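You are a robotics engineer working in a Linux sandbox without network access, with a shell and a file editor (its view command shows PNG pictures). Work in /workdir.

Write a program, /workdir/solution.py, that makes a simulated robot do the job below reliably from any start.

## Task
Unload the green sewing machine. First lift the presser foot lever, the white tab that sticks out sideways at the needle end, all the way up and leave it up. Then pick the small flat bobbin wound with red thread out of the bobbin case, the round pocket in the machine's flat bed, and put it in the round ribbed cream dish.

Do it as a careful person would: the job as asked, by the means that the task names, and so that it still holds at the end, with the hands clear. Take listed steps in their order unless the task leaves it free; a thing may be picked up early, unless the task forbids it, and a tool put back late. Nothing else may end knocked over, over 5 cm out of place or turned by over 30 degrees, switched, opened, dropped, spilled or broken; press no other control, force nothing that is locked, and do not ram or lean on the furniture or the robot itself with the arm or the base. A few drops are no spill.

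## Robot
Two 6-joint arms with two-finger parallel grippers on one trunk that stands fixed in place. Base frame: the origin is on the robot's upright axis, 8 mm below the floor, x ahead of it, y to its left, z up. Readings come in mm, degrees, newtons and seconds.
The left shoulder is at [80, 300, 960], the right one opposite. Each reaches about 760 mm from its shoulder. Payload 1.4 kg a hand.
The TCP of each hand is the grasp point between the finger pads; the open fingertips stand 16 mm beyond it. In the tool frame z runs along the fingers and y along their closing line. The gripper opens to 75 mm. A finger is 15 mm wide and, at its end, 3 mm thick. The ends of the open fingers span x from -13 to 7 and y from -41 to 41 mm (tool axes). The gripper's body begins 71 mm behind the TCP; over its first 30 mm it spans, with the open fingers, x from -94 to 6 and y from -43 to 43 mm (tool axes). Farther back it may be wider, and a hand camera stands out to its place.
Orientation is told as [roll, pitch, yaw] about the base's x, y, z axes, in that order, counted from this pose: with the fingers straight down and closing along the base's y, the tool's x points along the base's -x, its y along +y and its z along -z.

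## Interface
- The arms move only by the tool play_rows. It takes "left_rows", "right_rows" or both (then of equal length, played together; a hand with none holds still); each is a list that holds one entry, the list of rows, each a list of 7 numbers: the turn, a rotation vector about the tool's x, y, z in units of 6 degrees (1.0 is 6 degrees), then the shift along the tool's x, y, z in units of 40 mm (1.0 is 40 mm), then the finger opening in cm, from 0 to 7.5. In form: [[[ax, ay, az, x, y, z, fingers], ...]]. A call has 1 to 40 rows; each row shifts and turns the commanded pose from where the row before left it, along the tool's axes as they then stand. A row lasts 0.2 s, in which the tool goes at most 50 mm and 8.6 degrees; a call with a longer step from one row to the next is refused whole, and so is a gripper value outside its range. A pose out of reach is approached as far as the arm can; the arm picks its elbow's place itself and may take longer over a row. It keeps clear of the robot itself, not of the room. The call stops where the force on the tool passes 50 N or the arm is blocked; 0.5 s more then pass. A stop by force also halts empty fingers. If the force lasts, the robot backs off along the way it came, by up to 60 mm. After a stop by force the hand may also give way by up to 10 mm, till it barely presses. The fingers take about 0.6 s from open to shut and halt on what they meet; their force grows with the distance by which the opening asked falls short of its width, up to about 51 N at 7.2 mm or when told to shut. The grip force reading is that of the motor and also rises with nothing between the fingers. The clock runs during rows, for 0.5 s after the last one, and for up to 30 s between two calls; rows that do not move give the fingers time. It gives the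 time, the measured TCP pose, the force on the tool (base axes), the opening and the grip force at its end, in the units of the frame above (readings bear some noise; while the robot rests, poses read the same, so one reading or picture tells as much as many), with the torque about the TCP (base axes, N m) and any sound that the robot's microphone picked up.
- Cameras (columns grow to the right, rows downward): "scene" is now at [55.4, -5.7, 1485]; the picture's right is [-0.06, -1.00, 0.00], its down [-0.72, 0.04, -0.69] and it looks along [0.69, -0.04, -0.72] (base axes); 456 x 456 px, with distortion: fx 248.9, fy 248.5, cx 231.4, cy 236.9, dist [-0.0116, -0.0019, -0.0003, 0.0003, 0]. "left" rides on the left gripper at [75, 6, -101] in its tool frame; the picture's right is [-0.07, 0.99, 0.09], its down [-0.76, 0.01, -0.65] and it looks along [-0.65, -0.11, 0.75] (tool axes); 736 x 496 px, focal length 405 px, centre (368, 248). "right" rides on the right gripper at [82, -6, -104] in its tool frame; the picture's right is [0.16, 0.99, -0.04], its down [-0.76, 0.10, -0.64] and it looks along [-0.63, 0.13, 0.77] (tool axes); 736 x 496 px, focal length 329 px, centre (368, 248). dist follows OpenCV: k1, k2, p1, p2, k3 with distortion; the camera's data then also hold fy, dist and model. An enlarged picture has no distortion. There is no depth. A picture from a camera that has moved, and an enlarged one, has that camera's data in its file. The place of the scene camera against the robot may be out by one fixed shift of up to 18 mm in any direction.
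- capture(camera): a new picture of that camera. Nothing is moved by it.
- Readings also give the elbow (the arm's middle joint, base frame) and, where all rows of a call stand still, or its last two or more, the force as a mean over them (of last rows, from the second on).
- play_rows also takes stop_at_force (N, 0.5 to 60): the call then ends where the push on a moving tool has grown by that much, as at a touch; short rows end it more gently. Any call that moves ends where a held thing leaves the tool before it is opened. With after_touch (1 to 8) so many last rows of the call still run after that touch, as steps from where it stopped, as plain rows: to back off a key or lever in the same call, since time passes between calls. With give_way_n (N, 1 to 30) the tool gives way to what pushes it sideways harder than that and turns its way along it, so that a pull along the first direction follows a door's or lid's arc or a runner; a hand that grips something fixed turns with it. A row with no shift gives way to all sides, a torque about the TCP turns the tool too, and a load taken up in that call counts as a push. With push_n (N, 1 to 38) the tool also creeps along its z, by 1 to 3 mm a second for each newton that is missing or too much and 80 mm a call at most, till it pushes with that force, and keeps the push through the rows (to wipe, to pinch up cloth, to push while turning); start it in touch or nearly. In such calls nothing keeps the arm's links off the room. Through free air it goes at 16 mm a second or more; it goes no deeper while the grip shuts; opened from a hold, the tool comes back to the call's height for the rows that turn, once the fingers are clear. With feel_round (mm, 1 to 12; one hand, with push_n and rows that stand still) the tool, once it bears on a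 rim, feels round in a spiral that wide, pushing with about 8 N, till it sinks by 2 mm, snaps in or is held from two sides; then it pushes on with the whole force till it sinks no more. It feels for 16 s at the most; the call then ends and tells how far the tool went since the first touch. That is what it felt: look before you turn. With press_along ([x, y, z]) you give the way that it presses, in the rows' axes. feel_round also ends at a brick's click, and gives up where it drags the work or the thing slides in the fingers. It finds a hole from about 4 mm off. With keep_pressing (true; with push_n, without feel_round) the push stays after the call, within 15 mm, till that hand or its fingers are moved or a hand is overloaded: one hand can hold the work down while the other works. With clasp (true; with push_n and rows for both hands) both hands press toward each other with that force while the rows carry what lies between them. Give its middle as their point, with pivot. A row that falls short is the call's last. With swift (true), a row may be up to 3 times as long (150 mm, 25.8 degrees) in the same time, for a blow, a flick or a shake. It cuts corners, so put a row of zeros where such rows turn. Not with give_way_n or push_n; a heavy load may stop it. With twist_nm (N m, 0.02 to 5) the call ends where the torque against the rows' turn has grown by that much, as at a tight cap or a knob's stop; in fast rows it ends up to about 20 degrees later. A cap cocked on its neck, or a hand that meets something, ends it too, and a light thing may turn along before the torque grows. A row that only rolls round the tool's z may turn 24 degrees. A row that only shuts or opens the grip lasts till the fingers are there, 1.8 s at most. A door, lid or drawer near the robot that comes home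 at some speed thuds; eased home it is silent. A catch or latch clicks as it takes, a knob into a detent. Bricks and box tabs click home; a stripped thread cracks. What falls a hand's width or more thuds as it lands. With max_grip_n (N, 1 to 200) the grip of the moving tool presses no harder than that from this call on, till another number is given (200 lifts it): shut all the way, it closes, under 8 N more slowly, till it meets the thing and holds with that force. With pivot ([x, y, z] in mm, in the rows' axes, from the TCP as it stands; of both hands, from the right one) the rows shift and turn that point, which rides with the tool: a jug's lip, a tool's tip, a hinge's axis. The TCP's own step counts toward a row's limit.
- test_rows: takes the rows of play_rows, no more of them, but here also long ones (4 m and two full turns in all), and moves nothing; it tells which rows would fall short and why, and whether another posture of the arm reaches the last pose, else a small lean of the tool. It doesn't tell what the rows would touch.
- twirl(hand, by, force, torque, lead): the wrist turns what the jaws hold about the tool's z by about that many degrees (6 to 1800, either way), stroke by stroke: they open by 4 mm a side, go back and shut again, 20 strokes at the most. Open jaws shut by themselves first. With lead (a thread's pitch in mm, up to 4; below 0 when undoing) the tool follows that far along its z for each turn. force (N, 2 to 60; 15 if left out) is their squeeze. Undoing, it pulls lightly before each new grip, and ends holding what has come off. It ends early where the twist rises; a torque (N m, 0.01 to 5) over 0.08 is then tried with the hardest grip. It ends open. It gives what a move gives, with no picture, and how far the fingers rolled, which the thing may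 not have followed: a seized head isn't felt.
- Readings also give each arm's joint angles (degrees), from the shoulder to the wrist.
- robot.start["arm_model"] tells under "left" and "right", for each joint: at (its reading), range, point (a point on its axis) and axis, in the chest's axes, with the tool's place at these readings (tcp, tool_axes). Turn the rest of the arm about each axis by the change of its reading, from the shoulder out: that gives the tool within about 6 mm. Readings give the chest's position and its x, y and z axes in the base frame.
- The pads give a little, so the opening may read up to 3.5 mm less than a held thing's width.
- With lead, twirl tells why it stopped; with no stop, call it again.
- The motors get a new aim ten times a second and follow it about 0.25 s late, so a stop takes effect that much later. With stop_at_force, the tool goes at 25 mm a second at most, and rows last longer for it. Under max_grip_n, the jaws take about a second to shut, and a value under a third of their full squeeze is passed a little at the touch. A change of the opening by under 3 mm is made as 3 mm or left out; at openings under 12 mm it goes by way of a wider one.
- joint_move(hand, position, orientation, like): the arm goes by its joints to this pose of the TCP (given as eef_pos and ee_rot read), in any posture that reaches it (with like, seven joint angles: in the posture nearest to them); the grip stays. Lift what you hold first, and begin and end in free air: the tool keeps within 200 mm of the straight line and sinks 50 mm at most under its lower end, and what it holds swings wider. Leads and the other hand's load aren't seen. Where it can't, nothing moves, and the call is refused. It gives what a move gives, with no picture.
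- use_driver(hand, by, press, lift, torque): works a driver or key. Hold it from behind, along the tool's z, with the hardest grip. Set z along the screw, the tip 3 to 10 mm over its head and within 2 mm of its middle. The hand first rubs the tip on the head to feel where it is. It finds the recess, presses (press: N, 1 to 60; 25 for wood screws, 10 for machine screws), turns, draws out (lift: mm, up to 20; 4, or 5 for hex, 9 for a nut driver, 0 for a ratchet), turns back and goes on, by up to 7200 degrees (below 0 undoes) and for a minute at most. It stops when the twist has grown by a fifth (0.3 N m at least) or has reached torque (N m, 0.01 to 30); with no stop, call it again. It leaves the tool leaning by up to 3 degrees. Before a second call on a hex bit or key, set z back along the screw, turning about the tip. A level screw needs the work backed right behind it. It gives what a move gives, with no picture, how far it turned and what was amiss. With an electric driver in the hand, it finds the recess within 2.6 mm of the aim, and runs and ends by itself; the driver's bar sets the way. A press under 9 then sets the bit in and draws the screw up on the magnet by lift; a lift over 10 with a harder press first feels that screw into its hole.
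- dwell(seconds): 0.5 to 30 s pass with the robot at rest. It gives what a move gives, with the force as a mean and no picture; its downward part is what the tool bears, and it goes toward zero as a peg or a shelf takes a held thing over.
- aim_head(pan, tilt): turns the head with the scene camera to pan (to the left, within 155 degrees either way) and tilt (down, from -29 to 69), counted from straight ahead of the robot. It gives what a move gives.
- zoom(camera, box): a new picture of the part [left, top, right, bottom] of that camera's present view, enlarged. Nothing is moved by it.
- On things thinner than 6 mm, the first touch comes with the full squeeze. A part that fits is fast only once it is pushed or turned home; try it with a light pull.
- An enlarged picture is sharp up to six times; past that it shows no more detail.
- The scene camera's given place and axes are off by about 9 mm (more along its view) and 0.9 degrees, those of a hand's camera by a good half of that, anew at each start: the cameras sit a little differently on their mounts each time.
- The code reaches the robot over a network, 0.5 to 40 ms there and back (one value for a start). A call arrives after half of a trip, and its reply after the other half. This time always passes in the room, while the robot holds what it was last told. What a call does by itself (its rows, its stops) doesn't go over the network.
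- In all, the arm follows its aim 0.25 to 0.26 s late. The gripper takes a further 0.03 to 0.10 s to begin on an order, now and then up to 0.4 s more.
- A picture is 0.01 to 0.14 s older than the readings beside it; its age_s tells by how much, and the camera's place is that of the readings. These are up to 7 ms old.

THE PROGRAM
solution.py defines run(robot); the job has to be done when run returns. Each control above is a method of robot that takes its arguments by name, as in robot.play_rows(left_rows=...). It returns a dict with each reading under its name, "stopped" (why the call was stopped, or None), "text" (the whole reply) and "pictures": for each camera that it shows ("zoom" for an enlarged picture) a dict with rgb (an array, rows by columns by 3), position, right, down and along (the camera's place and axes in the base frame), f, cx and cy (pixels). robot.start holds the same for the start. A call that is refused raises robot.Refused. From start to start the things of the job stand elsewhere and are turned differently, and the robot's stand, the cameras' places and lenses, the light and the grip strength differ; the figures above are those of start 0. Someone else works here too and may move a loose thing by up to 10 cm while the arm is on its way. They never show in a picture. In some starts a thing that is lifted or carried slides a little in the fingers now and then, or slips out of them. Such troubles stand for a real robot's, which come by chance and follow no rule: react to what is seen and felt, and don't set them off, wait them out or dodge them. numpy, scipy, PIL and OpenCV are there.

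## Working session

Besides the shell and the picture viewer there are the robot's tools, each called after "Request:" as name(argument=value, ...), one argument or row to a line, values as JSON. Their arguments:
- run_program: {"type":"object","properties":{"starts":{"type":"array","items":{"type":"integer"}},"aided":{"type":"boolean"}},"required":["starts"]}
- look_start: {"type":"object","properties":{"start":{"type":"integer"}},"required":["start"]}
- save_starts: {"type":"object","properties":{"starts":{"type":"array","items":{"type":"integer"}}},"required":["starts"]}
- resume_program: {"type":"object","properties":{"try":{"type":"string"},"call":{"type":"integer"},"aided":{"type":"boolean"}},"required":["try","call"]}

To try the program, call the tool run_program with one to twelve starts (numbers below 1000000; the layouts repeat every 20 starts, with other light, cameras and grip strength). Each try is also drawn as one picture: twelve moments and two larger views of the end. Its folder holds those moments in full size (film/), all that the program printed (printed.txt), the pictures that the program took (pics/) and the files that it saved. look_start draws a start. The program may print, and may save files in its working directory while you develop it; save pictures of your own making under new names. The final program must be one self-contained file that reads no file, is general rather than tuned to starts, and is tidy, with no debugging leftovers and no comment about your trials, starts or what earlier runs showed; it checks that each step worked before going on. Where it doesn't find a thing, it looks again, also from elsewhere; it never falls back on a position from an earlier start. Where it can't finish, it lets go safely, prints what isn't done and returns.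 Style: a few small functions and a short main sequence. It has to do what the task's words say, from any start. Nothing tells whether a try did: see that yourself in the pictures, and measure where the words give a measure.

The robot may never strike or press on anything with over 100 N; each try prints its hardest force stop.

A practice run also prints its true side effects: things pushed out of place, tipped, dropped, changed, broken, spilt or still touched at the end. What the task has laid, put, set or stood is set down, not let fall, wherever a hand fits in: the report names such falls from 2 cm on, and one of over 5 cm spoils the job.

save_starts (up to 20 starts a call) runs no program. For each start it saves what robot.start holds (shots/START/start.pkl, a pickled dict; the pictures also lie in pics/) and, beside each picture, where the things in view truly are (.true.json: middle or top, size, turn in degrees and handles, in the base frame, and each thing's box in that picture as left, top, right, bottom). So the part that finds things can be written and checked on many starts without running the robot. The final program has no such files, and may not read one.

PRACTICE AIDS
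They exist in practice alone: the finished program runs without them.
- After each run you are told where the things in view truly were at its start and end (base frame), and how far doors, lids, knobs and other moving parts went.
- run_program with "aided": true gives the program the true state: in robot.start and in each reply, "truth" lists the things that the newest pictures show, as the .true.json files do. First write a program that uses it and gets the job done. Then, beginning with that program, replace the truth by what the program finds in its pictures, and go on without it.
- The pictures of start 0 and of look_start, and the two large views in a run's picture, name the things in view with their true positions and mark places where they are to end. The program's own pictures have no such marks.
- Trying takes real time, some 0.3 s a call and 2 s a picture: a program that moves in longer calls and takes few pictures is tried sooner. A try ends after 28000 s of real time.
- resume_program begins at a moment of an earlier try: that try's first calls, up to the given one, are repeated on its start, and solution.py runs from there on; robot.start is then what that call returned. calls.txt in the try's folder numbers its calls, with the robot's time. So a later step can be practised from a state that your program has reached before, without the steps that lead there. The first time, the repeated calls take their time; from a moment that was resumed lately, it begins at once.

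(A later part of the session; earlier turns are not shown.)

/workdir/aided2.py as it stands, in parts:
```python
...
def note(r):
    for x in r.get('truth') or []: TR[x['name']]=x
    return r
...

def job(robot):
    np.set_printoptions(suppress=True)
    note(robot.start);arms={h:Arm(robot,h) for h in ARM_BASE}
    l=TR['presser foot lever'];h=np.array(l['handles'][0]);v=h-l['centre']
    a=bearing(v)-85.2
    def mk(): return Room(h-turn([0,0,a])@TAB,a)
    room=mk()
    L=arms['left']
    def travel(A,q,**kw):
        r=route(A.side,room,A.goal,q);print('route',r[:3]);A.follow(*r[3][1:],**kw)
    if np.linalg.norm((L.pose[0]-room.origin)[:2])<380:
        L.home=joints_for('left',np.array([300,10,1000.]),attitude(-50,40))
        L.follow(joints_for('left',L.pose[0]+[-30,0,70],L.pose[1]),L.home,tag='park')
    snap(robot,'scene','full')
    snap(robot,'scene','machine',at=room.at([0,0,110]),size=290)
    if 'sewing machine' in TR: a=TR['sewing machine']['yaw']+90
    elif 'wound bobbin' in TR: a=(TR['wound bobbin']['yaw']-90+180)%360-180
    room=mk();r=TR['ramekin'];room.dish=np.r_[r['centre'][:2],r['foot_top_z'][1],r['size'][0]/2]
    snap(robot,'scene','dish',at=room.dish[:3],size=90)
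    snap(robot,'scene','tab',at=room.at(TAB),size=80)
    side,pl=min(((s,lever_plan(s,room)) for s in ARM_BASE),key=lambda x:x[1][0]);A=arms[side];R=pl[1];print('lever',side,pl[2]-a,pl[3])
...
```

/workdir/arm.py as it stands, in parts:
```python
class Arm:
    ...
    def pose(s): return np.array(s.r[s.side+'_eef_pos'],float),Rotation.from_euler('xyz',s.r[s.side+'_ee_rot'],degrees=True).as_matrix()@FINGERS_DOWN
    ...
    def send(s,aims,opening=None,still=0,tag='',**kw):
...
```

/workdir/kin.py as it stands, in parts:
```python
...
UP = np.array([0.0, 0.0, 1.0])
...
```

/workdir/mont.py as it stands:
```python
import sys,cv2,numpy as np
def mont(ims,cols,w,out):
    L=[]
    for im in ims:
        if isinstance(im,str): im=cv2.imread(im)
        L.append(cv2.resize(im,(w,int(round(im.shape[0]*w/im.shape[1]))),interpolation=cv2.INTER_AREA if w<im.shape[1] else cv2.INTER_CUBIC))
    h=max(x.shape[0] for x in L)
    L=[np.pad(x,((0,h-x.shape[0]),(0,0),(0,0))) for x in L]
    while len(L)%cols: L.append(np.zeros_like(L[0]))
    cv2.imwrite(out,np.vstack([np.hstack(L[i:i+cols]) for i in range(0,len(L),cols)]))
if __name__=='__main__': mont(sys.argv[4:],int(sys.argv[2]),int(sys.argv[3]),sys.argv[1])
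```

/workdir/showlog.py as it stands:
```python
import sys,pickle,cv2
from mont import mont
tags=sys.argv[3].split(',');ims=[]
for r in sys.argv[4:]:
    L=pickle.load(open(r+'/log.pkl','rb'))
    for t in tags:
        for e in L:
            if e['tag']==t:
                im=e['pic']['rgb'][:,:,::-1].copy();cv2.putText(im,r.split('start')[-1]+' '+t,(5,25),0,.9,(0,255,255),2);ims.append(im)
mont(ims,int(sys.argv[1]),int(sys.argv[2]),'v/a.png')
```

Request:
run_program(
  starts=[20,22,23,24,25,26,27,28,29],
  aided=true,
)

```text
start 20: the program ran to its end; ended at 71 s after 73 calls; force stops 0; side effects: none; picture: runs/008_start20/film.png
truly, at the start (base frame, mm): presser foot lever middle [781.0, -22.0, 888.0], slid to 13.2 (shut 0.0, open 13.0); ramekin middle [530.0, -101.0, 811.0], turned 142.0 degrees; empty bobbin middle [549.0, -473.0, 794.0], turned -88.0 degrees; sewing machine switch middle [636.0, -314.0, 806.0], slid to -0.0 (shut 0.0, open 22.0); full bobbin middle [551.0, -523.0, 794.0], turned -88.0 degrees; thread spool middle [630.0, -504.0, 810.0], turned -88.0 degrees; stiff leather strap middle [660.0, 144.0, 789.0], turned -63.0 degrees; stitch length dial middle [733.0, -305.0, 913.0], turned to 0.0 degrees (shut 0.0, open 120.0); thread spool middle [632.0, -549.0, 810.0], turned -88.0 degrees; sewing run key middle [737.0, -135.0, 1008.0], slid to -0.0 (shut 0.0, open 3.0); sewing machine middle [772.0, -164.0, 924.0], turned -88.0 degrees; hand wheel middle [800.0, -365.0, 993.0], turned to -0.0 degrees (shut 0.0, open 360.0)
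truly, at the end (base frame, mm): presser foot lever middle [733.0, -9.0, 888.0], slid to 13.2 (shut 0.0, open 13.0); wound bobbin middle [643.0, -159.0, 848.0], turned 100.0 degrees; ramekin middle [520.0, -172.0, 811.0], turned 141.0 degrees; empty bobbin middle [549.0, -473.0, 794.0], turned -88.0 degrees; sewing machine switch middle [630.0, -318.0, 806.0], slid to -0.0 (shut 0.0, open 22.0); full bobbin middle [551.0, -523.0, 794.0], turned -88.0 degrees; thread spool middle [628.0, -459.0, 810.0], turned -88.0 degrees; thread spool middle [630.0, -504.0, 810.0], turned -88.0 degrees; stitch length dial middle [725.0, -296.0, 913.0], turned to 0.0 degrees (shut 0.0, open 120.0); thread spool middle [632.0, -549.0, 810.0], turned -88.0 degrees; stiff leather strap middle [660.0, 144.0, 789.0], turned -63.0 degrees; sewing run key middle [705.0, -127.0, 1008.0], slid to -0.0 (shut 0.0, open 3.0); sewing machine middle [743.0, -151.0, 924.0], turned -80.0 degrees; needle bar middle [720.0, -49.0, 902.0], slid to -0.0 (shut 0.0, open 19.0); hand wheel middle [799.0, -346.0, 993.0], turned to 0.0 degrees (shut 0.0, open 360.0)
truly, parts that move: presser foot lever slides from 0 (shut) to 13 (open) mm: 13.2 at the start, 12.7 to 13.2 on the way, 13.2 at the end; sewing machine switch slides from 0 (shut) to 22 (open) mm: -0 at the start, -0 to -0 on the way, -0 at the end; stitch length dial turns from 0 (shut) to 120 (open) degrees: 0 at the start, 0 to 0 on the way, 0 at the end; sewing run key slides from 0 (shut) to 3 (open) mm: -0 at the start, -0 to -0 on the way, -0 at the end; hand wheel turns from 0 (shut) to 360 (open) degrees: -0 at the start, -0 to -0 on the way, 0 at the end; bobbin winder switch slides from 0 (shut) to 22 (open) mm: 0 at the start, 0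 to 0 on the way, 0 at the end; needle bar slides from 0 (shut) to 19 (open) mm: -0 at the start, -0 to -0 on the way, -0 at the end; desk fan speed dial turns from 0 (shut) to 120 (open) degrees: 0 at the start, 0 to 0 on the way, 0 at the end

start 22: the program ran to its end; ended at 60 s after 58 calls; force stops 0; side effects: none; picture: runs/008_start22/film.png
truly, at the start (base frame, mm): presser foot lever middle [456.0, 456.0, 873.0], slid to 13.2 (shut 0.0, open 13.0); wound bobbin middle [580.0, 334.0, 833.0], turned 177.0 degrees; ramekin middle [516.0, 189.0, 797.0], turned 12.0 degrees; needle bar middle [492.0, 434.0, 887.0], slid to -0.0 (shut 0.0, open 19.0); stiff leather strap middle [289.0, 371.0, 775.0], turned -50.0 degrees; sewing machine middle [596.0, 433.0, 909.0], turned -3.0 degrees; potted money plant middle [266.0, 612.0, 898.0], turned -3.0 degrees; sewing machine switch middle [732.0, 283.0, 791.0], slid to -0.0 (shut 0.0, open 22.0); hand wheel middle [799.0, 441.0, 978.0], turned to -0.0 degrees (shut 0.0, open 360.0)
truly, at the end (base frame, mm): presser foot lever middle [456.0, 456.0, 886.0], slid to 0.0 (shut 0.0, open 13.0); wound bobbin middle [515.0, 188.0, 787.0], turned 171.0 degrees; ramekin middle [516.0, 189.0, 797.0], turned 12.0 degrees; stiff leather strap middle [289.0, 371.0, 775.0], turned -50.0 degrees
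truly, parts that move: presser foot lever slides from 0 (shut) to 13 (open) mm: 13.2 at the start, -0 to 13.2 on the way, 0 at the end; needle bar slides from 0 (shut) to 19 (open) mm: -0 at the start, -0 to -0 on the way, -0 at the end; sewing machine switch slides from 0 (shut) to 22 (open) mm: -0 at the start, -0 to -0 on the way, -0 at the end; hand wheel turns from 0 (shut) to 360 (open) degrees: -0 at the start, -0 to -0 on the way, 0 at the end; sewing run key slides from 0 (shut) to 3 (open) mm: -0 at the start, -0 to -0 on the way, -0 at the end; stitch length dial turns from 0 (shut) to 120 (open) degrees: 0 at the start, 0 to 0 on the way, 0 at the end; left craft sideboard door turns from 0 (shut) to 100 (open) degrees: 18.2 at the start, 18.2 to 18.2 on the way, 18.2 at the end

start 23: the program ran to its end; ended at 52 s after 57 calls; force stops 0; side effects: none; picture: runs/008_start23/film.png
truly, at the start (base frame, mm): presser foot lever middle [779.0, 2.0, 888.0], slid to 13.2 (shut 0.0, open 13.0); ramekin middle [526.0, -46.0, 810.0], turned -4.0 degrees; empty bobbin middle [516.0, -431.0, 793.0], turned -92.0 degrees; sewing machine switch middle [614.0, -279.0, 805.0], slid to -0.0 (shut 0.0, open 22.0); full bobbin middle [514.0, -481.0, 793.0], turned -92.0 degrees; thread spool middle [594.0, -468.0, 810.0], turned -92.0 degrees; thread spool middle [593.0, -513.0, 810.0], turned -92.0 degrees; stitch length dial middle [712.0, -277.0, 912.0], turned to 0.0 degrees (shut 0.0, open 120.0); stiff leather strap middle [681.0, 179.0, 789.0], turned -146.0 degrees; hand wheel middle [774.0, -341.0, 992.0], turned to -0.0 degrees (shut 0.0, open 360.0); sewing machine middle [760.0, -139.0, 923.0], turned -92.0 degrees; sewing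 run key middle [727.0, -107.0, 1007.0], slid to -0.0 (shut 0.0, open 3.0); top craft sideboard drawer middle [618.0, -594.0, 655.0], slid to 0.0 (shut 0.0, open 359.0); craft paint pot middle [587.0, -204.0, 498.0], turned -138.0 degrees
truly, at the end (base frame, mm): presser foot lever middle [781.0, 2.0, 901.0], slid to 0.0 (shut 0.0, open 13.0); wound bobbin middle [660.0, -122.0, 850.0], turned 80.0 degrees; ramekin middle [523.0, -40.0, 810.0], turned -5.0 degrees; empty bobbin middle [516.0, -431.0, 793.0], turned -92.0 degrees; sewing machine switch middle [615.0, -278.0, 805.0], slid to -0.0 (shut 0.0, open 22.0); full bobbin middle [514.0, -481.0, 793.0], turned -92.0 degrees; thread spool middle [596.0, -424.0, 810.0], turned -92.0 degrees; thread spool middle [594.0, -468.0, 810.0], turned -92.0 degrees; thread spool middle [593.0, -513.0, 810.0], turned -92.0 degrees; stitch length dial middle [712.0, -277.0, 912.0], turned to 0.0 degrees (shut 0.0, open 120.0); stiff leather strap middle [681.0, 179.0, 789.0], turned -146.0 degrees; hand wheel middle [774.0, -341.0, 992.0], turned to -0.0 degrees (shut 0.0, open 360.0); sewing machine middle [761.0, -138.0, 923.0], turned -92.0 degrees; sewing run key middle [729.0, -107.0, 1007.0], slid to -0.0 (shut 0.0, open 3.0); top craft sideboard drawer middle [618.0, -594.0, 655.0], slid to 0.0 (shut 0.0, open 359.0); craft paint pot middle [587.0, -204.0, 498.0], turned -138.0 degrees
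truly, parts that move: presser foot lever slides from 0 (shut) to 13 (open) mm: 13.2 at the start, -0 to 13.2 on the way, 0 at the end; sewing machine switch slides from 0 (shut) to 22 (open) mm: -0 at the start, -0 to -0 on the way, -0 at the end; stitch length dial turns from 0 (shut) to 120 (open) degrees: 0 at the start, 0 to 0 on the way, 0 at the end; hand wheel turns from 0 (shut) to 360 (open) degrees: -0 at the start, -0 to -0 on the way, -0 at the end; sewing run key slides from 0 (shut) to 3 (open) mm: -0 at the start, -0 to -0 on the way, -0 at the end; top craft sideboard drawer slides from 0 (shut) to 359 (open) mm: 0 at the start, 0 to 0 on the way, 0 at the end; bobbin winder switch slides from 0 (shut) to 22 (open) mm: 0 at the start, 0 to 0 on the way, 0 at the end; needle bar slides from 0 (shut) to 19 (open) mm: -0 at the start, -0 to -0 on the way, -0 at the end

start 24: the program ran to its end; ended at 47 s after 58 calls; force stops 0; side effects: none; picture: runs/008_start24/film.png
truly, at the start (base frame, mm): presser foot lever middle [656.0, -58.0, 888.0], slid to 13.2 (shut 0.0, open 13.0); wound bobbin middle [655.0, -232.0, 848.0], turned 131.0 degrees; ramekin middle [470.0, -205.0, 811.0], turned -180.0 degrees; book middle [314.0, 520.0, 1065.0], turned -49.0 degrees; book middle [297.0, 548.0, 1067.0], turned -49.0 degrees; stiff leather strap middle [457.0, -59.0, 789.0], turned -54.0 degrees; book middle [430.0, 430.0, 1262.0], turned -48.0 degrees; book middle [429.0, 432.0, 1291.0], turned -52.0 degrees; book middle [428.0, 433.0, 770.0], turned -50.0 degrees; book middle [432.0, 428.0, 1315.0], turned -46.0 degrees; needle bar middle [665.0, -99.0, 901.0], slid to -0.0 (shut 0.0, open 19.0); sewing run key middle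 [692.0, -173.0, 1008.0], slid to -0.0 (shut 0.0, open 3.0); book middle [427.0, 434.0, 736.0], turned -49.0 degrees; book middle [427.0, 434.0, 1344.0], turned -48.0 degrees; book middle [428.0, 433.0, 709.0], turned -50.0 degrees; sewing machine middle [737.0, -174.0, 924.0], turned -49.0 degrees
truly, at the end (base frame, mm): presser foot lever middle [656.0, -58.0, 901.0], slid to 0.1 (shut 0.0, open 13.0); ramekin middle [470.0, -205.0, 811.0], turned -180.0 degrees; book middle [314.0, 520.0, 1065.0], turned -49.0 degrees; book middle [297.0, 548.0, 1067.0], turned -49.0 degrees; stiff leather strap middle [457.0, -59.0, 789.0], turned -54.0 degrees; book middle [430.0, 430.0, 1262.0], turned -48.0 degrees; book middle [429.0, 432.0, 1291.0], turned -52.0 degrees; book middle [428.0, 433.0, 770.0], turned -50.0 degrees; book middle [432.0, 428.0, 1315.0], turned -46.0 degrees; needle bar middle [665.0, -99.0, 901.0], slid to -0.0 (shut 0.0, open 19.0); sewing run key middle [692.0, -173.0, 1008.0], slid to -0.0 (shut 0.0, open 3.0); book middle [427.0, 434.0, 736.0], turned -49.0 degrees; book middle [427.0, 434.0, 1344.0], turned -48.0 degrees; book middle [428.0, 433.0, 709.0], turned -50.0 degrees; sewing machine middle [737.0, -174.0, 924.0], turned -49.0 degrees; potted money plant middle [616.0, 210.0, 913.0], turned 8.0 degrees
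truly, parts that move: presser foot lever slides from 0 (shut) to 13 (open) mm: 13.2 at the start, -0 to 13.2 on the way, 0.1 at the end; needle bar slides from 0 (shut) to 19 (open) mm: -0 at the start, -0 to -0 on the way, -0 at the end; sewing run key slides from 0 (shut) to 3 (open) mm: -0 at the start, -0 to -0 on the way, -0 at the end; sewing machine switch slides from 0 (shut) to 22 (open) mm: -0 at the start, -0 to -0 on the way, -0 at the end; bobbin winder switch slides from 0 (shut) to 22 (open) mm: 0 at the start, 0 to 0 on the way, 0 at the end; stitch length dial turns from 0 (shut) to 120 (open) degrees: 0 at the start, 0 to 0 on the way, 0 at the end; hand wheel turns from 0 (shut) to 360 (open) degrees: -0 at the start, -0 to -0 on the way, -0 at the end

start 25: the program crashed; ended at 35 s after 40 calls; force stops 0; side effects: sewing machine was pushed out of place; sewing machine is still touched; sewing machine foot is still touched; picture: runs/008_start25/film.png
truly, at the start (base frame, mm): presser foot lever middle [713.0, 9.0, 884.0], slid to 13.2 (shut 0.0, open 13.0); wound bobbin middle [720.0, -165.0, 844.0], turned 134.0 degrees; ramekin middle [439.0, -99.0, 806.0], turned -154.0 degrees; book middle [463.0, 488.0, 775.0], turned -48.0 degrees; book middle [462.0, 489.0, 738.0], turned -46.0 degrees; book middle [463.0, 488.0, 710.0], turned -48.0 degrees; book middle [461.0, 490.0, 680.0], turned -46.0 degrees; stiff leather strap middle [502.0, 50.0, 785.0], turned -65.0 degrees; potted money plant middle [673.0, 287.0, 909.0], turned 5.0 degrees; needle bar middle [724.0, -32.0, 897.0], slid to -0.0 (shut 0.0, open 19.0); sewing run key middle [754.0, -105.0, 1004.0], slid to -0.0 (shut 0.0, open 3.0)
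truly, at the end (base frame, mm): presser foot lever middle [651.0, -47.0, 884.0], slid to 13.2 (shut 0.0, open 13.0); wound bobbin middle [684.0, -218.0, 844.0], turned 142.0 degrees; ramekin middle [439.0, -99.0, 806.0], turned -154.0 degrees; stiff leather strap middle [502.0, 50.0, 785.0], turned -65.0 degrees; sewing run key middle [709.0, -153.0, 1004.0], slid to -0.0 (shut 0.0, open 3.0); sewing machine middle [753.0, -145.0, 920.0], turned -38.0 degrees; book middle [463.0, 488.0, 775.0], turned -48.0 degrees; book middle [462.0, 489.0, 738.0], turned -46.0 degrees; book middle [463.0, 488.0, 710.0], turned -48.0 degrees; book middle [461.0, 490.0, 680.0], turned -46.0 degrees; potted money plant middle [673.0, 287.0, 909.0], turned 5.0 degrees; stitch length dial middle [837.0, -266.0, 909.0], turned to 0.0 degrees (shut 0.0, open 120.0); hand wheel middle [925.0, -253.0, 989.0], turned to -0.0 degrees (shut 0.0, open 360.0); sewing machine cord middle [1005.0, -39.0, 816.0]
truly, parts that move: presser foot lever slides from 0 (shut) to 13 (open) mm: 13.2 at the start, 12.9 to 13.2 on the way, 13.2 at the end; needle bar slides from 0 (shut) to 19 (open) mm: -0 at the start, -0 to -0 on the way, -0 at the end; sewing run key slides from 0 (shut) to 3 (open) mm: -0 at the start, -0 to -0 on the way, -0 at the end; sewing machine switch slides from 0 (shut) to 22 (open) mm: -0 at the start, -0 to -0 on the way, -0 at the end; stitch length dial turns from 0 (shut) to 120 (open) degrees: 0 at the start, 0 to 0 on the way, 0 at the end; hand wheel turns from 0 (shut) to 360 (open) degrees: -0 at the start, -0 to -0 on the way, -0 at the end
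 16.3 stopped in row 2 (right hand): the arm was blocked; the commanded pose is now the measured one stops so far:1
   now 13.1
push18 r 21.3 [695.6  20.5 894.2] err [ 0.3 -4.7 -7.2] qerr [-0.   0.5  0.5 -0.4 -1.3 -1.2] F [-19.5, -9.9, -0.3] w 16.3  stops so far:1
   now 13.1
push20 r 22.3 [697.   20.7 895.3] err [ 1.7 -4.5 -6.1] qerr [ 0.1  0.8 -0.7  0.9 -2.  -1.3] F [-24.0, -12.5, -0.8] w 16.3  stops so far:1
   now 13.1
push22 r 23.2 [700.7  23.6 896.6] err [ 5.4 -1.6 -4.8] qerr [ 0.3  2.  -3.1  1.7 -2.7 -1.2] F [-24.1, -11.9, -4.1] w 16.3  stops so far:1
   now 13.0
push24 r 24.1 [706.7  28.1 897.8] err [11.4  2.9 -3.6] qerr [ 0.3  4.  -6.7  2.6 -2.6 -0.8] F [-15.3, -7.0, -7.6] w 16.3  stops so far:1
   now 12.9
ease r 26.4 [676.5  17.  883.8] err [-30.2 -11.1 -14. ] qerr [  0.3  -6.3  16.8 -10.9   0.7  -0.8] F [-9.0, -6.5, 14.7] w 15.2  stops so far:1
   now 13.2
open r 27.7 [673.   15.3 870.6] err [-33.7 -12.8 -27.2] qerr [ 0.4 -5.9 16.8 -8.7  0.6 -0.3] F [-8.0, -5.2, 14.5] w 47.1  stops so far:1
   now 13.2
out r 29.6 [634.7  -9.5 864.6] err [-28.8 -14.7 -55.4] qerr [  0.6  -0.3   7.6   2.3  -2.1 -10. ] F [9.5, 5.8, 6.8] w 45.2  stops so far:1
   now 13.2
far r 31.2 [613.3 -22.8 864.7] err [-26.3 -13.1 -62.6] qerr [  0.2   1.1   4.9   6.4  -0.4 -13.8] F [11.4, 6.3, 3.6] w 43.7  stops so far:1
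bob right -58.259899970692686 46
route (np.float64(80.22429739602487), 30, 50)
hover r 34.5 [608.  -47.  867.4] err [-62.5 137.8 -44. ] qerr [  14.3  -12.8   44.6  -35.8   19.5 -127.5] F [-0.3, -0.2, 0.0] w 40.3 stopped in row 12 (right hand): the arm was blocked (hand on something outside); the commanded pose is now the measured one stops so far:2
Traceback (most recent call last):
  File "solution.py", line 160, in run
    try: job(robot)
         ~~~^^^^^^^
  File "solution.py", line 212, in job
    snap(robot,side,'bob_far',A,t,45)
    ~~~~^^^^^^^^^^^^^^^^^^^^^^^^^^^^^
  File "solution.py", line 157, in snap
    z=note(robot.zoom(camera=cam,box=box))['pictures']['zoom']
           ~~~~~~~~~~^^^^^^^^^^^^^^^^^^^^
Refused: -331 is not a number from 0 to 496

start 26: the program ran to its end; ended at 58 s after 57 calls; force stops 0; side effects: none; picture: runs/008_start26/film.png
truly, at the start (base frame, mm): presser foot lever middle [561.0, 475.0, 889.0], slid to 13.2 (shut 0.0, open 13.0); ramekin middle [464.0, 224.0, 812.0], turned -153.0 degrees; stiff leather strap middle [391.0, 370.0, 791.0], turned 2.0 degrees; potted money plant middle [413.0, 629.0, 914.0], turned 10.0 degrees; sewing run key middle [667.0, 416.0, 1009.0], slid to -0.0 (shut 0.0, open 3.0); sewing machine middle [700.0, 447.0, 925.0], turned -5.0 degrees; sewing machine switch middle [831.0, 293.0, 807.0], slid to -0.0 (shut 0.0, open 22.0); stitch length dial middle [835.0, 390.0, 914.0], turned to 0.0 degrees (shut 0.0, open 120.0)
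truly, at the end (base frame, mm): presser foot lever middle [561.0, 475.0, 902.0], slid to 0.0 (shut 0.0, open 13.0); wound bobbin middle [464.0, 222.0, 803.0], turned 122.0 degrees; ramekin middle [466.0, 223.0, 812.0], turned -153.0 degrees
truly, parts that move: presser foot lever slides from 0 (shut) to 13 (open) mm: 13.2 at the start, -0 to 13.2 on the way, 0 at the end; sewing run key slides from 0 (shut) to 3 (open) mm: -0 at the start, -0 to -0 on the way, -0 at the end; sewing machine switch slides from 0 (shut) to 22 (open) mm: -0 at the start, -0 to -0 on the way, -0 at the end; stitch length dial turns from 0 (shut) to 120 (open) degrees: 0 at the start, 0 to 0 on the way, 0 at the end; needle bar slides from 0 (shut) to 19 (open) mm: -0 at the start, -0 to -0 on the way, -0 at the end; hand wheel turns from 0 (shut) to 360 (open) degrees: -0 at the start, -0 to -0 on the way, -0 at the end; left craft sideboard door turns from 0 (shut) to 100 (open) degrees: 15.3 at the start, 15.3 to 15.3 on the way, 15.3 at the end

start 27: the program ran to its end; ended at 46 s after 57 calls; force stops 0; side effects: none; picture: runs/008_start27/film.png
truly, at the start (base frame, mm): presser foot lever middle [729.0, 25.0, 884.0], slid to 13.2 (shut 0.0, open 13.0); ramekin middle [558.0, -185.0, 805.0], turned 160.0 degrees; book middle [455.0, 492.0, 772.0], turned -45.0 degrees; book middle [454.0, 492.0, 735.0], turned -43.0 degrees; stiff leather strap middle [486.0, 97.0, 785.0], turned -38.0 degrees; book middle [455.0, 492.0, 708.0], turned -45.0 degrees; book middle [333.0, 567.0, 1051.0], turned -44.0 degrees; book middle [453.0, 493.0, 679.0], turned -43.0 degrees; potted money plant middle [648.0, 224.0, 909.0], turned -55.0 degrees
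truly, at the end (base frame, mm): presser foot lever middle [728.0, 25.0, 897.0], slid to 0.1 (shut 0.0, open 13.0); ramekin middle [558.0, -185.0, 805.0], turned 160.0 degrees; book middle [455.0, 492.0, 772.0], turned -45.0 degrees; book middle [454.0, 492.0, 735.0], turned -43.0 degrees; stiff leather strap middle [486.0, 97.0, 785.0], turned -38.0 degrees; book middle [455.0, 492.0, 708.0], turned -45.0 degrees; book middle [333.0, 567.0, 1051.0], turned -44.0 degrees; book middle [453.0, 493.0, 679.0], turned -43.0 degrees; potted money plant middle [648.0, 224.0, 909.0], turned -55.0 degrees
truly, parts that move: presser foot lever slides from 0 (shut) to 13 (open) mm: 13.2 at the start, -0 to 13.2 on the way, 0.1 at the end; sewing machine switch slides from 0 (shut) to 22 (open) mm: -0 at the start, -0 to -0 on the way, -0 at the end; needle bar slides from 0 (shut) to 19 (open) mm: -0 at the start, -0 to -0 on the way, -0 at the end; sewing run key slides from 0 (shut) to 3 (open) mm: -0 at the start, -0 to -0 on the way, -0 at the end; stitch length dial turns from 0 (shut) to 120 (open) degrees: 0 at the start, 0 to 0 on the way, 0 at the end; hand wheel turns from 0 (shut) to 360 (open) degrees: -0 at the start, -0 to -0 on the way, -0 at the end; bobbin winder switch slides from 0 (shut) to 22 (open) mm: 0 at the start, 0 to 0 on the way, 0 at the end; left craft sideboard door turns from 0 (shut) to 100 (open) degrees: 0 at the start, 0 to 0 on the way, 0 at the end

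start 28: the program ran to its end; ended at 49 s after 58 calls; force stops 0; side effects: none; picture: runs/008_start28/film.png
truly, at the start (base frame, mm): presser foot lever middle [693.0, 30.0, 875.0], slid to 13.2 (shut 0.0, open 13.0); wound bobbin middle [692.0, -144.0, 835.0], turned 131.0 degrees; ramekin middle [468.0, -103.0, 799.0], turned 167.0 degrees; book middle [464.0, 521.0, 763.0], turned -50.0 degrees; stiff leather strap middle [481.0, 87.0, 776.0], turned -56.0 degrees; book middle [463.0, 521.0, 727.0], turned -49.0 degrees; book middle [464.0, 520.0, 699.0], turned -50.0 degrees; potted money plant middle [652.0, 289.0, 900.0], turned -44.0 degrees; book middle [463.0, 522.0, 671.0], turned -49.0 degrees; sewing run key middle [729.0, -85.0, 995.0], slid to -0.0 (shut 0.0, open 3.0); stitch length dial middle [833.0, -220.0, 900.0], turned to 0.0 degrees (shut 0.0, open 120.0); sewing machine middle [774.0, -86.0, 911.0], turned -49.0 degrees
truly, at the end (base frame, mm): presser foot lever middle [693.0, 30.0, 888.0], slid to 0.0 (shut 0.0, open 13.0); wound bobbin middle [464.0, -111.0, 789.0], turned 137.0 degrees; ramekin middle [468.0, -104.0, 799.0], turned 166.0 degrees; book middle [464.0, 521.0, 763.0], turned -50.0 degrees; stiff leather strap middle [481.0, 87.0, 776.0], turned -56.0 degrees; book middle [463.0, 521.0, 727.0], turned -49.0 degrees; book middle [464.0, 520.0, 699.0], turned -50.0 degrees; potted money plant middle [652.0, 289.0, 900.0], turned -44.0 degrees; book middle [463.0, 522.0, 671.0], turned -49.0 degrees; sewing run key middle [729.0, -85.0, 995.0], slid to -0.0 (shut 0.0, open 3.0); needle bar middle [702.0, -10.0, 889.0], slid to -0.0 (shut 0.0, open 19.0); stitch length dial middle [833.0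, -220.0, 900.0], turned to 0.0 degrees (shut 0.0, open 120.0); sewing machine middle [774.0, -85.0, 911.0], turned -49.0 degrees
truly, parts that move: presser foot lever slides from 0 (shut) to 13 (open) mm: 13.2 at the start, -0 to 13.2 on the way, 0 at the end; sewing run key slides from 0 (shut) to 3 (open) mm: -0 at the start, -0 to -0 on the way, -0 at the end; stitch length dial turns from 0 (shut) to 120 (open) degrees: 0 at the start, 0 to 0 on the way, 0 at the end; sewing machine switch slides from 0 (shut) to 22 (open) mm: -0 at the start, -0 to -0 on the way, -0 at the end; needle bar slides from 0 (shut) to 19 (open) mm: -0 at the start, -0 to -0 on the way, -0 at the end; hand wheel turns from 0 (shut) to 360 (open) degrees: -0 at the start, -0 to -0 on the way, 0 at the end; left craft sideboard door turns from 0 (shut) to 100 (open) degrees: 0 at the start, 0 to 0 on the way, 0 at the end

start 29: the program ran to its end; ended at 67 s after 73 calls; force stops 0; side effects: none; picture: runs/008_start29/film.png
truly, at the start (base frame, mm): presser foot lever middle [715.0, 28.0, 889.0], slid to 13.2 (shut 0.0, open 13.0); ramekin middle [371.0, -42.0, 810.0], turned -51.0 degrees; stiff leather strap middle [511.0, 27.0, 790.0], turned -59.0 degrees; book middle [430.0, 487.0, 774.0], turned -43.0 degrees; book middle [429.0, 488.0, 739.0], turned -42.0 degrees; potted money plant middle [705.0, 256.0, 914.0], turned -76.0 degrees; book middle [430.0, 487.0, 711.0], turned -43.0 degrees; book middle [429.0, 489.0, 684.0], turned -42.0 degrees; book middle [307.0, 560.0, 1060.0], turned -42.0 degrees; book middle [286.0, 586.0, 1069.0], turned -42.0 degrees; book middle [260.0, 605.0, 1066.0], turned -42.0 degrees; sewing run key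 middle [765.0, -82.0, 1009.0], slid to -0.0 (shut 0.0, open 3.0)
truly, at the end (base frame, mm): presser foot lever middle [730.0, 39.0, 889.0], slid to 13.2 (shut 0.0, open 13.0); ramekin middle [437.0, -86.0, 810.0], turned -53.0 degrees; stiff leather strap middle [511.0, 27.0, 790.0], turned -59.0 degrees; book middle [430.0, 487.0, 774.0], turned -43.0 degrees; book middle [429.0, 488.0, 739.0], turned -42.0 degrees; potted money plant middle [705.0, 256.0, 914.0], turned -76.0 degrees; book middle [430.0, 487.0, 711.0], turned -43.0 degrees; book middle [429.0, 489.0, 684.0], turned -42.0 degrees; book middle [307.0, 560.0, 1060.0], turned -42.0 degrees; book middle [286.0, 586.0, 1069.0], turned -42.0 degrees; needle bar middle [742.0, -1.0, 902.0], slid to -0.0 (shut 0.0, open 19.0); book middle [260.0, 605.0, 1066.0], turned -42.0 degrees
truly, parts that move: presser foot lever slides from 0 (shut) to 13 (open) mm: 13.2 at the start, 12.8 to 13.2 on the way, 13.2 at the end; sewing run key slides from 0 (shut) to 3 (open) mm: -0 at the start, -0 to -0 on the way, -0 at the end; needle bar slides from 0 (shut) to 19 (open) mm: -0 at the start, -0 to -0 on the way, -0 at the end; sewing machine switch slides from 0 (shut) to 22 (open) mm: -0 at the start, -0 to -0 on the way, -0 at the end; stitch length dial turns from 0 (shut) to 120 (open) degrees: 0 at the start, 0 to 0 on the way, 0 at the end; hand wheel turns from 0 (shut) to 360 (open) degrees: -0 at the start, -0 to -0 on the way, -0 at the end; bobbin winder switch slides from 0 (shut) to 22 (open) mm: 0 at the start, 0 to 0 on the way, 0 at the end; left craft sideboard door turns from 0 (shut) to 100 (open) degrees: 0 at the start, 0 to 0 on the way, 0 at the end
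```

```bash
cd /workdir; cat > lg.sh <<'E'
grep -v '^$' $1/printed.txt | sed 's/, /,/g; s/  */ /g; s/\[ /[/g' | tr '\n' '~' | sed 's/~ now/ now/g' | tr '~' '\n' | cut -c1-${2:-150}
E
for s in 20 25 29; do echo == $s; sh lg.sh runs/008_start$s | grep -v "^route\|^far" | head -14; done; for s in 22 23 24 26 27 28; do echo $s $(sh lg.sh runs/008_start$s | grep "^lever\|heard"); done; python3 showlog.py 4 450 lever_near_z,lever_in_z runs/008_start{20,25,29,28}
```

```text
== 20
lever left -9.0 82
near l 8.7 [736.6 4.1 903.4] err [-2. -2.2 0.3] qerr [-0.3 -0.3 0.6 -0.4 0.1 -0.1] F [-14.4,5.4,4.2] w 45.8 
 corr l 9.4 [738.7 6.6 903.4] err [0.1 0.3 0.3] qerr [0.1 -0. 0.1 -0.2 -0.2 -0. ] F [-9.0,2.7,2.4] w 45.8 
in l 12.0 [775.1 -2.3 897.8] err [-1.5 -4.4 10.4] qerr [-0.3 -1.4 1.8 -1.8 -0.3 0.2] F [-10.8,3.5,3.2] w 45.8 
 corr l 12.7 [776.5 -2. 897.5] err [-0.1 -4.1 10.1] qerr [-0.2 0. -0.9 -0.5 -0.4 -0.4] F [-8.9,2.8,4.7] w 45.8 
 corr l 13.4 [777.4 -1. 897.4] err [0.8 -3.1 10. ] qerr [-0.1 0.7 -1.9 -0.5 -0.2 -0.5] F [3.3,-2.3,3.4] w 45.5 
 corr l 14.1 [776.9 0. 897.5] err [0.3 -2.1 10.1] qerr [-0.1 -0.5 -0.1 -0.6 -0.2 -0.4] F [6.5,-4.7,0.9] w 45.5 
 corr l 14.9 [777. 0.5 895.7] err [0.4 -1.6 8.3] qerr [-0.1 -0.3 -0.1 -0.8 -0.2 -0.3] F [-2.1,-1.6,6.3] w 45.5 
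 corr l 15.6 [776.9 0.9 895.3] err [0.3 -1.2 7.9] qerr [-0.1 -0.5 0.7 -1.7 -0.1 -0.3] F [-3.9,-0.4,6.3] w 45.5 
shut l 17.2 [778.3 1.2 905.5] err [1.7 -0.9 18.1] qerr [0. -0.3 0.7 -4.6 -0.1 -1.1] F [1.5,-1.9,1.7] w 12.9 
lift l 18.3 [778.4 -1.3 911.7] err [0.6 -2.9 7.6] qerr [-0.1 1.2 -1.1 -2.8 -0.4 -1.9] F [8.4,-4.2,-6.6] w 12.9 
push2 l 19.2 [778.2 -1.5 912.8] err [0.4 -3.1 8.7] qerr [-0.1 0.9 -0.7 -3. -0.5 -2.1] F [2.4,-1.4,-6.6] w 12.9  now 13.1
push4 l 20.1 [778.4 -1.7 914.7] err [0.6 -3.3 10.6] qerr [-0.1 0.8 -1.3 -2. -0.5 -2.2] F [8.8,-3.8,-9.0] w 13.3  now 13.1
push6 l 21.1 [778.2 -0.8 915.5] err [0.4 -2.4 11.4] qerr [-0.1 0.1 0.3 -3.2 -0.4 -2.3] F [10.7,-4.1,-9.7] w 13.3  now 13.0
== 25
lever right -12.0 70
near r 8.2 [663.4 4.9 907.5] err [-0.1 -0.3 0.5] qerr [0. -0.1 0.1 -0.1 -0.2 0.2] F [-9.0,-6.5,2.5] w 46.0 
in r 10.0 [695.4 24.2 894. ] err [0.1 -1. 0.6] qerr [-0. -0.2 0.1 0. -0.1 0.1] F [-11.2,-6.6,2.2] w 46.0 
shut r 11.4 [695.1 24.1 892.9] err [-0.2 -1.1 -0.5] qerr [-0. -0.1 0.1 0.3 -0.2 -0.3] F [-6.2,-4.0,0.8] w 16.3 
lift r 12.2 [694.9 23.9 893.5] err [-0.4 -1.3 -7.9] qerr [-0. 0.7 0.5 -0.9 -0.3 -0.2] F [-6.1,-3.4,-2.8] w 16.3 
push2 r 13.1 [695.8 23.4 895.2] err [0.5 -1.8 -6.2] qerr [-0.1 0.6 0.3 -1. -0.4 -0.3] F [3.5,1.5,-6.7] w 16.3  now 13.1
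push4 r 14.0 [695.9 23.2 896.4] err [0.6 -2. -5. ] qerr [-0.1 0.5 0.4 -1.2 -0.4 -0.4] F [4.1,3.1,-9.2] w 16.3  now 13.1
push6 r 15.0 [696. 23.7 897.4] err [0.7 -1.5 -4. ] qerr [0. 0.5 0.3 -1.1 -0.6 -0.4] F [1.4,1.1,-8.5] w 16.3  now 13.1
push8 r 15.9 [696.4 23.6 898.5] err [1.1 -1.6 -2.9] qerr [-0. 0.5 0.3 -1.3 -0.6 -0.5] F [2.4,0.8,-12.2] w 16.3  now 13.0
push10 r 16.9 [696.8 23.5 899.5] err [1.5 -1.7 -1.9] qerr [-0. 0.5 0.2 -1.3 -0.7 -0.6] F [1.1,1.0,-13.0] w 16.3  now 13.0
push12 r 17.8 [697.3 22.9 900.2] err [2. -2.3 -1.2] qerr [-0.1 0.5 0.2 -1.5 -0.8 -0.6] F [-0.5,-1.0,-15.6] w 16.3  now 12.9
push14 r 18.9 [697.3 23.2 900.7] err [2. -2. -0.7] qerr [-0. 0.5 0.2 -1.6 -0.8 -0.5] F [1.2,1.9,-14.3] w 16.3  now 12.9
push16 r 20.4 [695.1 20.8 893.7] err [-0.2 -4.4 -7.7] qerr [-0.1 0.4 0.6 -0.4 -1. -1. ] F [-18.9,-10.1,-0.8] w 16.3 stopped in row 2 (right hand): the
push18 r 21.3 [695.6 20.5 894.2] err [0.3 -4.7 -7.2] qerr [-0. 0.5 0.5 -0.4 -1.3 -1.2] F [-19.5,-9.9,-0.3] w 16.3 stops so far:1 now 13.1
== 29
lever right -12.0 70
near r 8.0 [664.8 19.6 912. ] err [-1.3 -1.3 -0. ] qerr [-0.1 -0.4 0.7 -0.2 0.1 0.2] F [-5.9,-4.2,1.4] w 46.0 
in r 9.6 [695.2 42.3 898.1] err [-1.3 -0.7 -0.3] qerr [0. -0.4 0.7 -0.2 0. 0.1] F [-12.2,-8.7,2.3] w 46.0 
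shut r 11.1 [694. 41.1 892.6] err [-2.5 -1.9 -5.8] qerr [0. -0.2 0.8 0.7 -0.2 -0.2] F [-9.8,-5.9,1.3] w 15.0 
lift r 11.8 [693.7 41.1 893.9] err [-2.8 -1.9 -12.5] qerr [0.1 0.4 1.2 -0.5 -0.5 -0.2] F [7.1,4.2,-5.4] w 14.8 
push2 r 12.8 [693.9 41.5 894.8] err [-2.6 -1.5 -11.6] qerr [0.2 0.5 1.1 -0.7 -0.7 -0.2] F [2.2,-0.1,-6.9] w 14.8  now 13.2
push4 r 13.7 [694.5 41.3 896. ] err [-2. -1.7 -10.4] qerr [0.1 0.5 0.9 -0.6 -0.7 -0.3] F [-1.3,-1.9,-8.0] w 14.8  now 13.1
push6 r 14.6 [695.4 40.2 896.9] err [-1.1 -2.8 -9.5] qerr [0. 0.4 0.9 -0.6 -0.7 -0.3] F [-5.2,-2.9,-9.2] w 14.8  now 13.1
push8 r 15.5 [695.5 40.5 898. ] err [-1. -2.5 -8.4] qerr [0. 0.4 0.9 -0.8 -0.7 -0.3] F [0.8,0.6,-11.0] w 15.0  now 13.0
push10 r 16.4 [695.5 40.9 899.1] err [-1. -2.1 -7.3] qerr [0.1 0.3 0.7 -0.6 -0.7 -0.3] F [2.2,0.6,-14.7] w 15.0  now 12.9
push12 r 17.4 [696.3 40. 900. ] err [-0.2 -3. -6.4] qerr [0. 0.3 0.7 -0.8 -0.8 -0.2] F [4.4,2.7,-15.9] w 15.0  now 12.8
push14 r 18.3 [696.5 40.7 901.8] err [-0. -2.3 -4.6] qerr [0.1 0.3 0.6 -0.8 -0.9 -0.2] F [9.9,4.9,-19.0] w 15.0  now 12.8
push16 r 19.7 [690.9 36.6 894.7] err [-5.6 -6.4 -11.7] qerr [0.1 -0.8 1.4 2.6 -1.4 -0.5] F [-22.6,-12.6,3.9] w 12.9 stopped in row 2 (right hand): the
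push18 r 20.6 [692.3 36.5 894.8] err [-4.2 -6.5 -11.6] qerr [0.2 -0.4 0.6 3. -1.9 -0.5] F [-28.4,-15.9,2.3] w 12.9 stops so far:1 now 13.2
22 lever left -33.0 74 push6 l 24.6 [429.4 454.8 893.1] err [-1.1 -1.5 2. ] qerr [-0.2 -0.8 0.4 0. -0. 0.8] F [-3.6,-3.0,-8.0] w 15.9 heard:click now -0.0
23 lever left -6.0 76 push6 l 15.5 [780.2 25.1 929.8] err [2.2 -0.4 24.8] qerr [0.2 -1.6 1.7 -3.9 -0.9 -2.4] F [12.4,-4.7,-8.0] w 15.8 heard:click now -0.0
24 lever right -12.0 70 push2 r 14.2 [637.9 -42.2 904.7] err [-1.3 -1.5 -1.7] qerr [-0.1 -0.3 0.2 0.7 -0. 0.9] F [-3.3,-1.1,-3.1] w 16.6 heard:click now -0.0
26 lever left -33.0 74 lift l 21.8 [536.1 476.1 913.1] err [0.7 0.7 6. ] qerr [0. -0.2 0.2 -1.4 0.1 -0.3] F [2.9,-0.8,-7.0] w 16.6 heard:click
27 lever right -12.0 70 push2 r 13.6 [708.8 38.5 899.3] err [-1.6 -1.6 -2.1] qerr [0.1 -0.3 0.5 0.6 -0.6 -0.2] F [-2.0,-1.6,-3.4] w 14.0 heard:click now -0.0
28 lever right -12.0 70 push10 r 16.8 [680.3 47.7 920. ] err [5.1 0.4 26.6] qerr [0. -1.1 -0.1 -2.6 -1. -2.9] F [-0.5,0.6,-11.9] w 17.2 heard:click now -0.0
```

View /workdir/v/a.png

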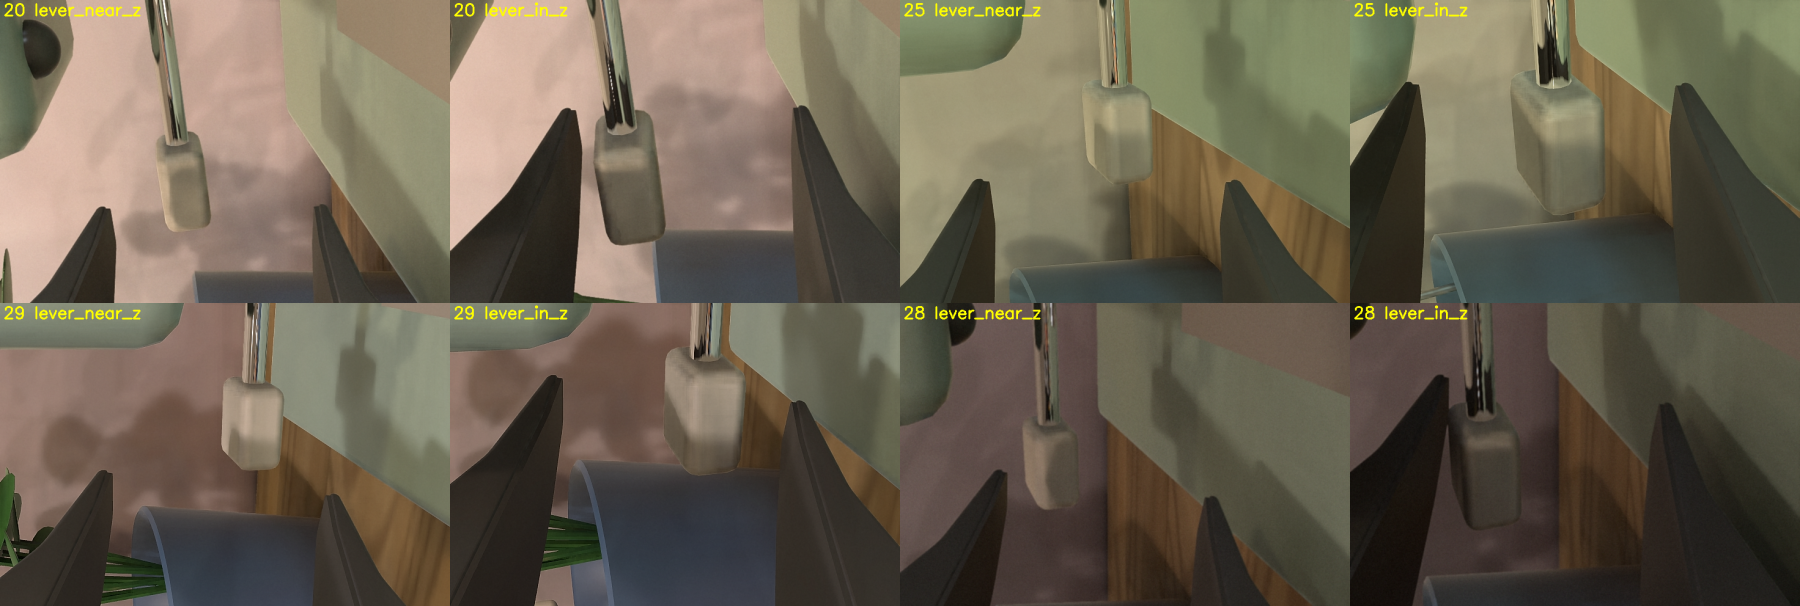

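```bash
cd /workdir; for s in 20 22 23 28; do echo == $s; sh lg.sh runs/008_start$s 400 | grep "^push\|^lift" | sed 's/err.*F \[/F [/' | head -9| cut -c1-170; done; head -16 runs/008_start25/calls.txt | tr '\n' ';'
python3 - <<'E'
s=open('aided2.py').read()
s=s[:s.index('def job')]+'''
def job(robot):
    np.set_printoptions(suppress=True)
    note(robot.start);A=Arm(robot,'right');A.opening=46
    p,R=A.pose
    A.send([],opening=20,still=3,tag='shut')
    for f in (8,12,16,20,24,28):
        up=(UP@A.pose[1]).tolist()
        A.send([],still=10,tag=f'push_n{f}',push_n=f,press_along=up,keep_pressing=True);n=TR['presser foot lever']['now'];print('   now',n)
        if n<.5: break
    print('\\n'*3000)
'''
open('exp.py','w').write(s)
E
cat kin.py plan.py arm.py exp.py > solution.py
```

```text
== 20
lift l 18.3 [778.4 -1.3 911.7] F [8.4,-4.2,-6.6] w 12.9 
push2 l 19.2 [778.2 -1.5 912.8] F [2.4,-1.4,-6.6] w 12.9  now 13.1
push4 l 20.1 [778.4 -1.7 914.7] F [8.8,-3.8,-9.0] w 13.3  now 13.1
push6 l 21.1 [778.2 -0.8 915.5] F [10.7,-4.1,-9.7] w 13.3  now 13.0
push8 l 22.0 [777.6 0.1 916.3] F [12.6,-5.4,-12.5] w 12.9  now 13.0
push10 l 22.9 [777.5 -0.4 918.3] F [0.5,-0.6,-12.0] w 13.3  now 12.9
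push12 l 23.8 [777.8 0.1 919. ] F [10.3,-4.4,-14.2] w 12.9  now 12.9
push14 l 24.8 [777.7 0.2 920.2] F [5.1,-3.4,-15.9] w 12.9  now 12.8
push16 l 25.7 [777.8 -0.2 921.3] F [7.8,-3.5,-17.5] w 12.9  now 12.7
== 22
lift l 21.9 [429.2 453.7 879.8] F [6.2,1.5,-14.2] w 16.6 
push2 l 22.8 [429.2 454.5 880.6] F [4.9,0.7,-10.0] w 16.6  now 12.7
push4 l 23.7 [429.4 454.5 881.2] F [4.7,0.8,-11.3] w 16.6  now 12.4
push6 l 24.6 [429.4 454.8 893.1] F [-3.6,-3.0,-8.0] w 15.9 heard:click now -0.0
== 23
lift l 12.8 [779.9 25.3 913.6] F [22.3,-8.1,-6.3] w 16.5 
push2 l 13.7 [779.5 25.4 914. ] F [-5.7,2.9,-2.7] w 16.5  now 12.7
push4 l 14.6 [780.3 24.9 923. ] F [-7.8,3.4,-5.8] w 16.2  now 4.6
push6 l 15.5 [780.2 25.1 929.8] F [12.4,-4.7,-8.0] w 15.8 heard:click now -0.0
== 28
lift r 12.1 [678.7 49.3 901.4] F [6.9,6.1,-6.5] w 17.6 
push2 r 13.1 [679.1 48.9 902.7] F [4.9,4.8,-6.6] w 17.6  now 12.9
push4 r 14.0 [679.2 48.7 904.3] F [1.8,3.5,-9.1] w 17.6  now 12.8
push6 r 15.0 [679.8 48.1 905.5] F [2.3,1.4,-10.1] w 17.6  now 12.8
push8 r 15.9 [679.9 47.9 906.7] F [2.1,4.0,-11.2] w 17.6  now 12.6
push10 r 16.8 [680.3 47.7 920. ] F [-0.5,0.6,-11.9] w 17.2 heard:click now -0.0
1 0.1 s capture;2 0.1 s zoom;3 0.1 s zoom;4 0.2 s zoom;5 6.8 s play_rows;6 6.8 s capture;7 6.8 s zoom;8 8.2 s play_rows;9 8.2 s capture;10 8.2 s zoom;11 10.0 s play_rows;12 10.0 s capture;13 10.1 s zoom;14 11.4 s play_rows;15 12.2 s play_rows;16 13.1 s play_rows;
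```

Request:
resume_program(
  try="runs/008_start25",
  call=11,
  aided=true,
)

```text
start 25: the program ran to its end; ended at 24 s after 7 calls; force stops 0; side effects: none; picture: runs/009_start25/film.png
truly, at the start (base frame, mm): presser foot lever middle [713.0, 9.0, 884.0], slid to 13.2 (shut 0.0, open 13.0); wound bobbin middle [720.0, -165.0, 844.0], turned 134.0 degrees; ramekin middle [439.0, -99.0, 806.0], turned -154.0 degrees; book middle [463.0, 488.0, 775.0], turned -48.0 degrees; book middle [462.0, 489.0, 738.0], turned -46.0 degrees; book middle [463.0, 488.0, 710.0], turned -48.0 degrees; book middle [461.0, 490.0, 680.0], turned -46.0 degrees; stiff leather strap middle [502.0, 50.0, 785.0], turned -65.0 degrees; potted money plant middle [673.0, 287.0, 909.0], turned 5.0 degrees; needle bar middle [724.0, -32.0, 897.0], slid to -0.0 (shut 0.0, open 19.0); sewing run key middle [754.0, -105.0, 1004.0], slid to -0.0 (shut 0.0, open 3.0)
truly, at the end (base frame, mm): presser foot lever middle [713.0, 9.0, 884.0], slid to 13.2 (shut 0.0, open 13.0); ramekin middle [439.0, -99.0, 806.0], turned -154.0 degrees; thread spool middle [855.0, 92.0, 1296.0], turned -134.0 degrees; thread spool middle [887.0, 59.0, 1296.0], turned 19.0 degrees; book middle [463.0, 488.0, 775.0], turned -48.0 degrees; thread spool middle [918.0, 23.0, 1296.0], turned -92.0 degrees; book middle [462.0, 489.0, 738.0], turned -46.0 degrees; book middle [463.0, 488.0, 710.0], turned -48.0 degrees; thread spool middle [932.0, 90.0, 1296.0], turned -61.0 degrees; thread spool middle [953.0, -12.0, 1296.0], turned -116.0 degrees; sewing machine middle [799.0, -103.0, 920.0], turned -46.0 degrees; book middle [461.0, 490.0, 680.0], turned -46.0 degrees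; thread spool middle [973.0, 49.0, 1296.0], turned -101.0 degrees; stiff leather strap middle [502.0, 50.0, 785.0], turned -65.0 degrees; thread spool middle [995.0, -51.0, 1296.0], turned -84.0 degrees; thread spool middle [1011.0, 17.0, 1296.0], turned -85.0 degrees
truly, parts that move: presser foot lever slides from 0 (shut) to 13 (open) mm: 13.2 at the start, 13.2 to 13.2 on the way, 13.2 at the end; needle bar slides from 0 (shut) to 19 (open) mm: -0 at the start, -0 to -0 on the way, -0 at the end; sewing run key slides from 0 (shut) to 3 (open) mm: -0 at the start, -0 to -0 on the way, -0 at the end; stitch length dial turns from 0 (shut) to 120 (open) degrees: 0 at the start, 0 to 0 on the way, 0 at the end; hand wheel turns from 0 (shut) to 360 (open) degrees: -0 at the start, -0 to -0 on the way, 0 at the end
```

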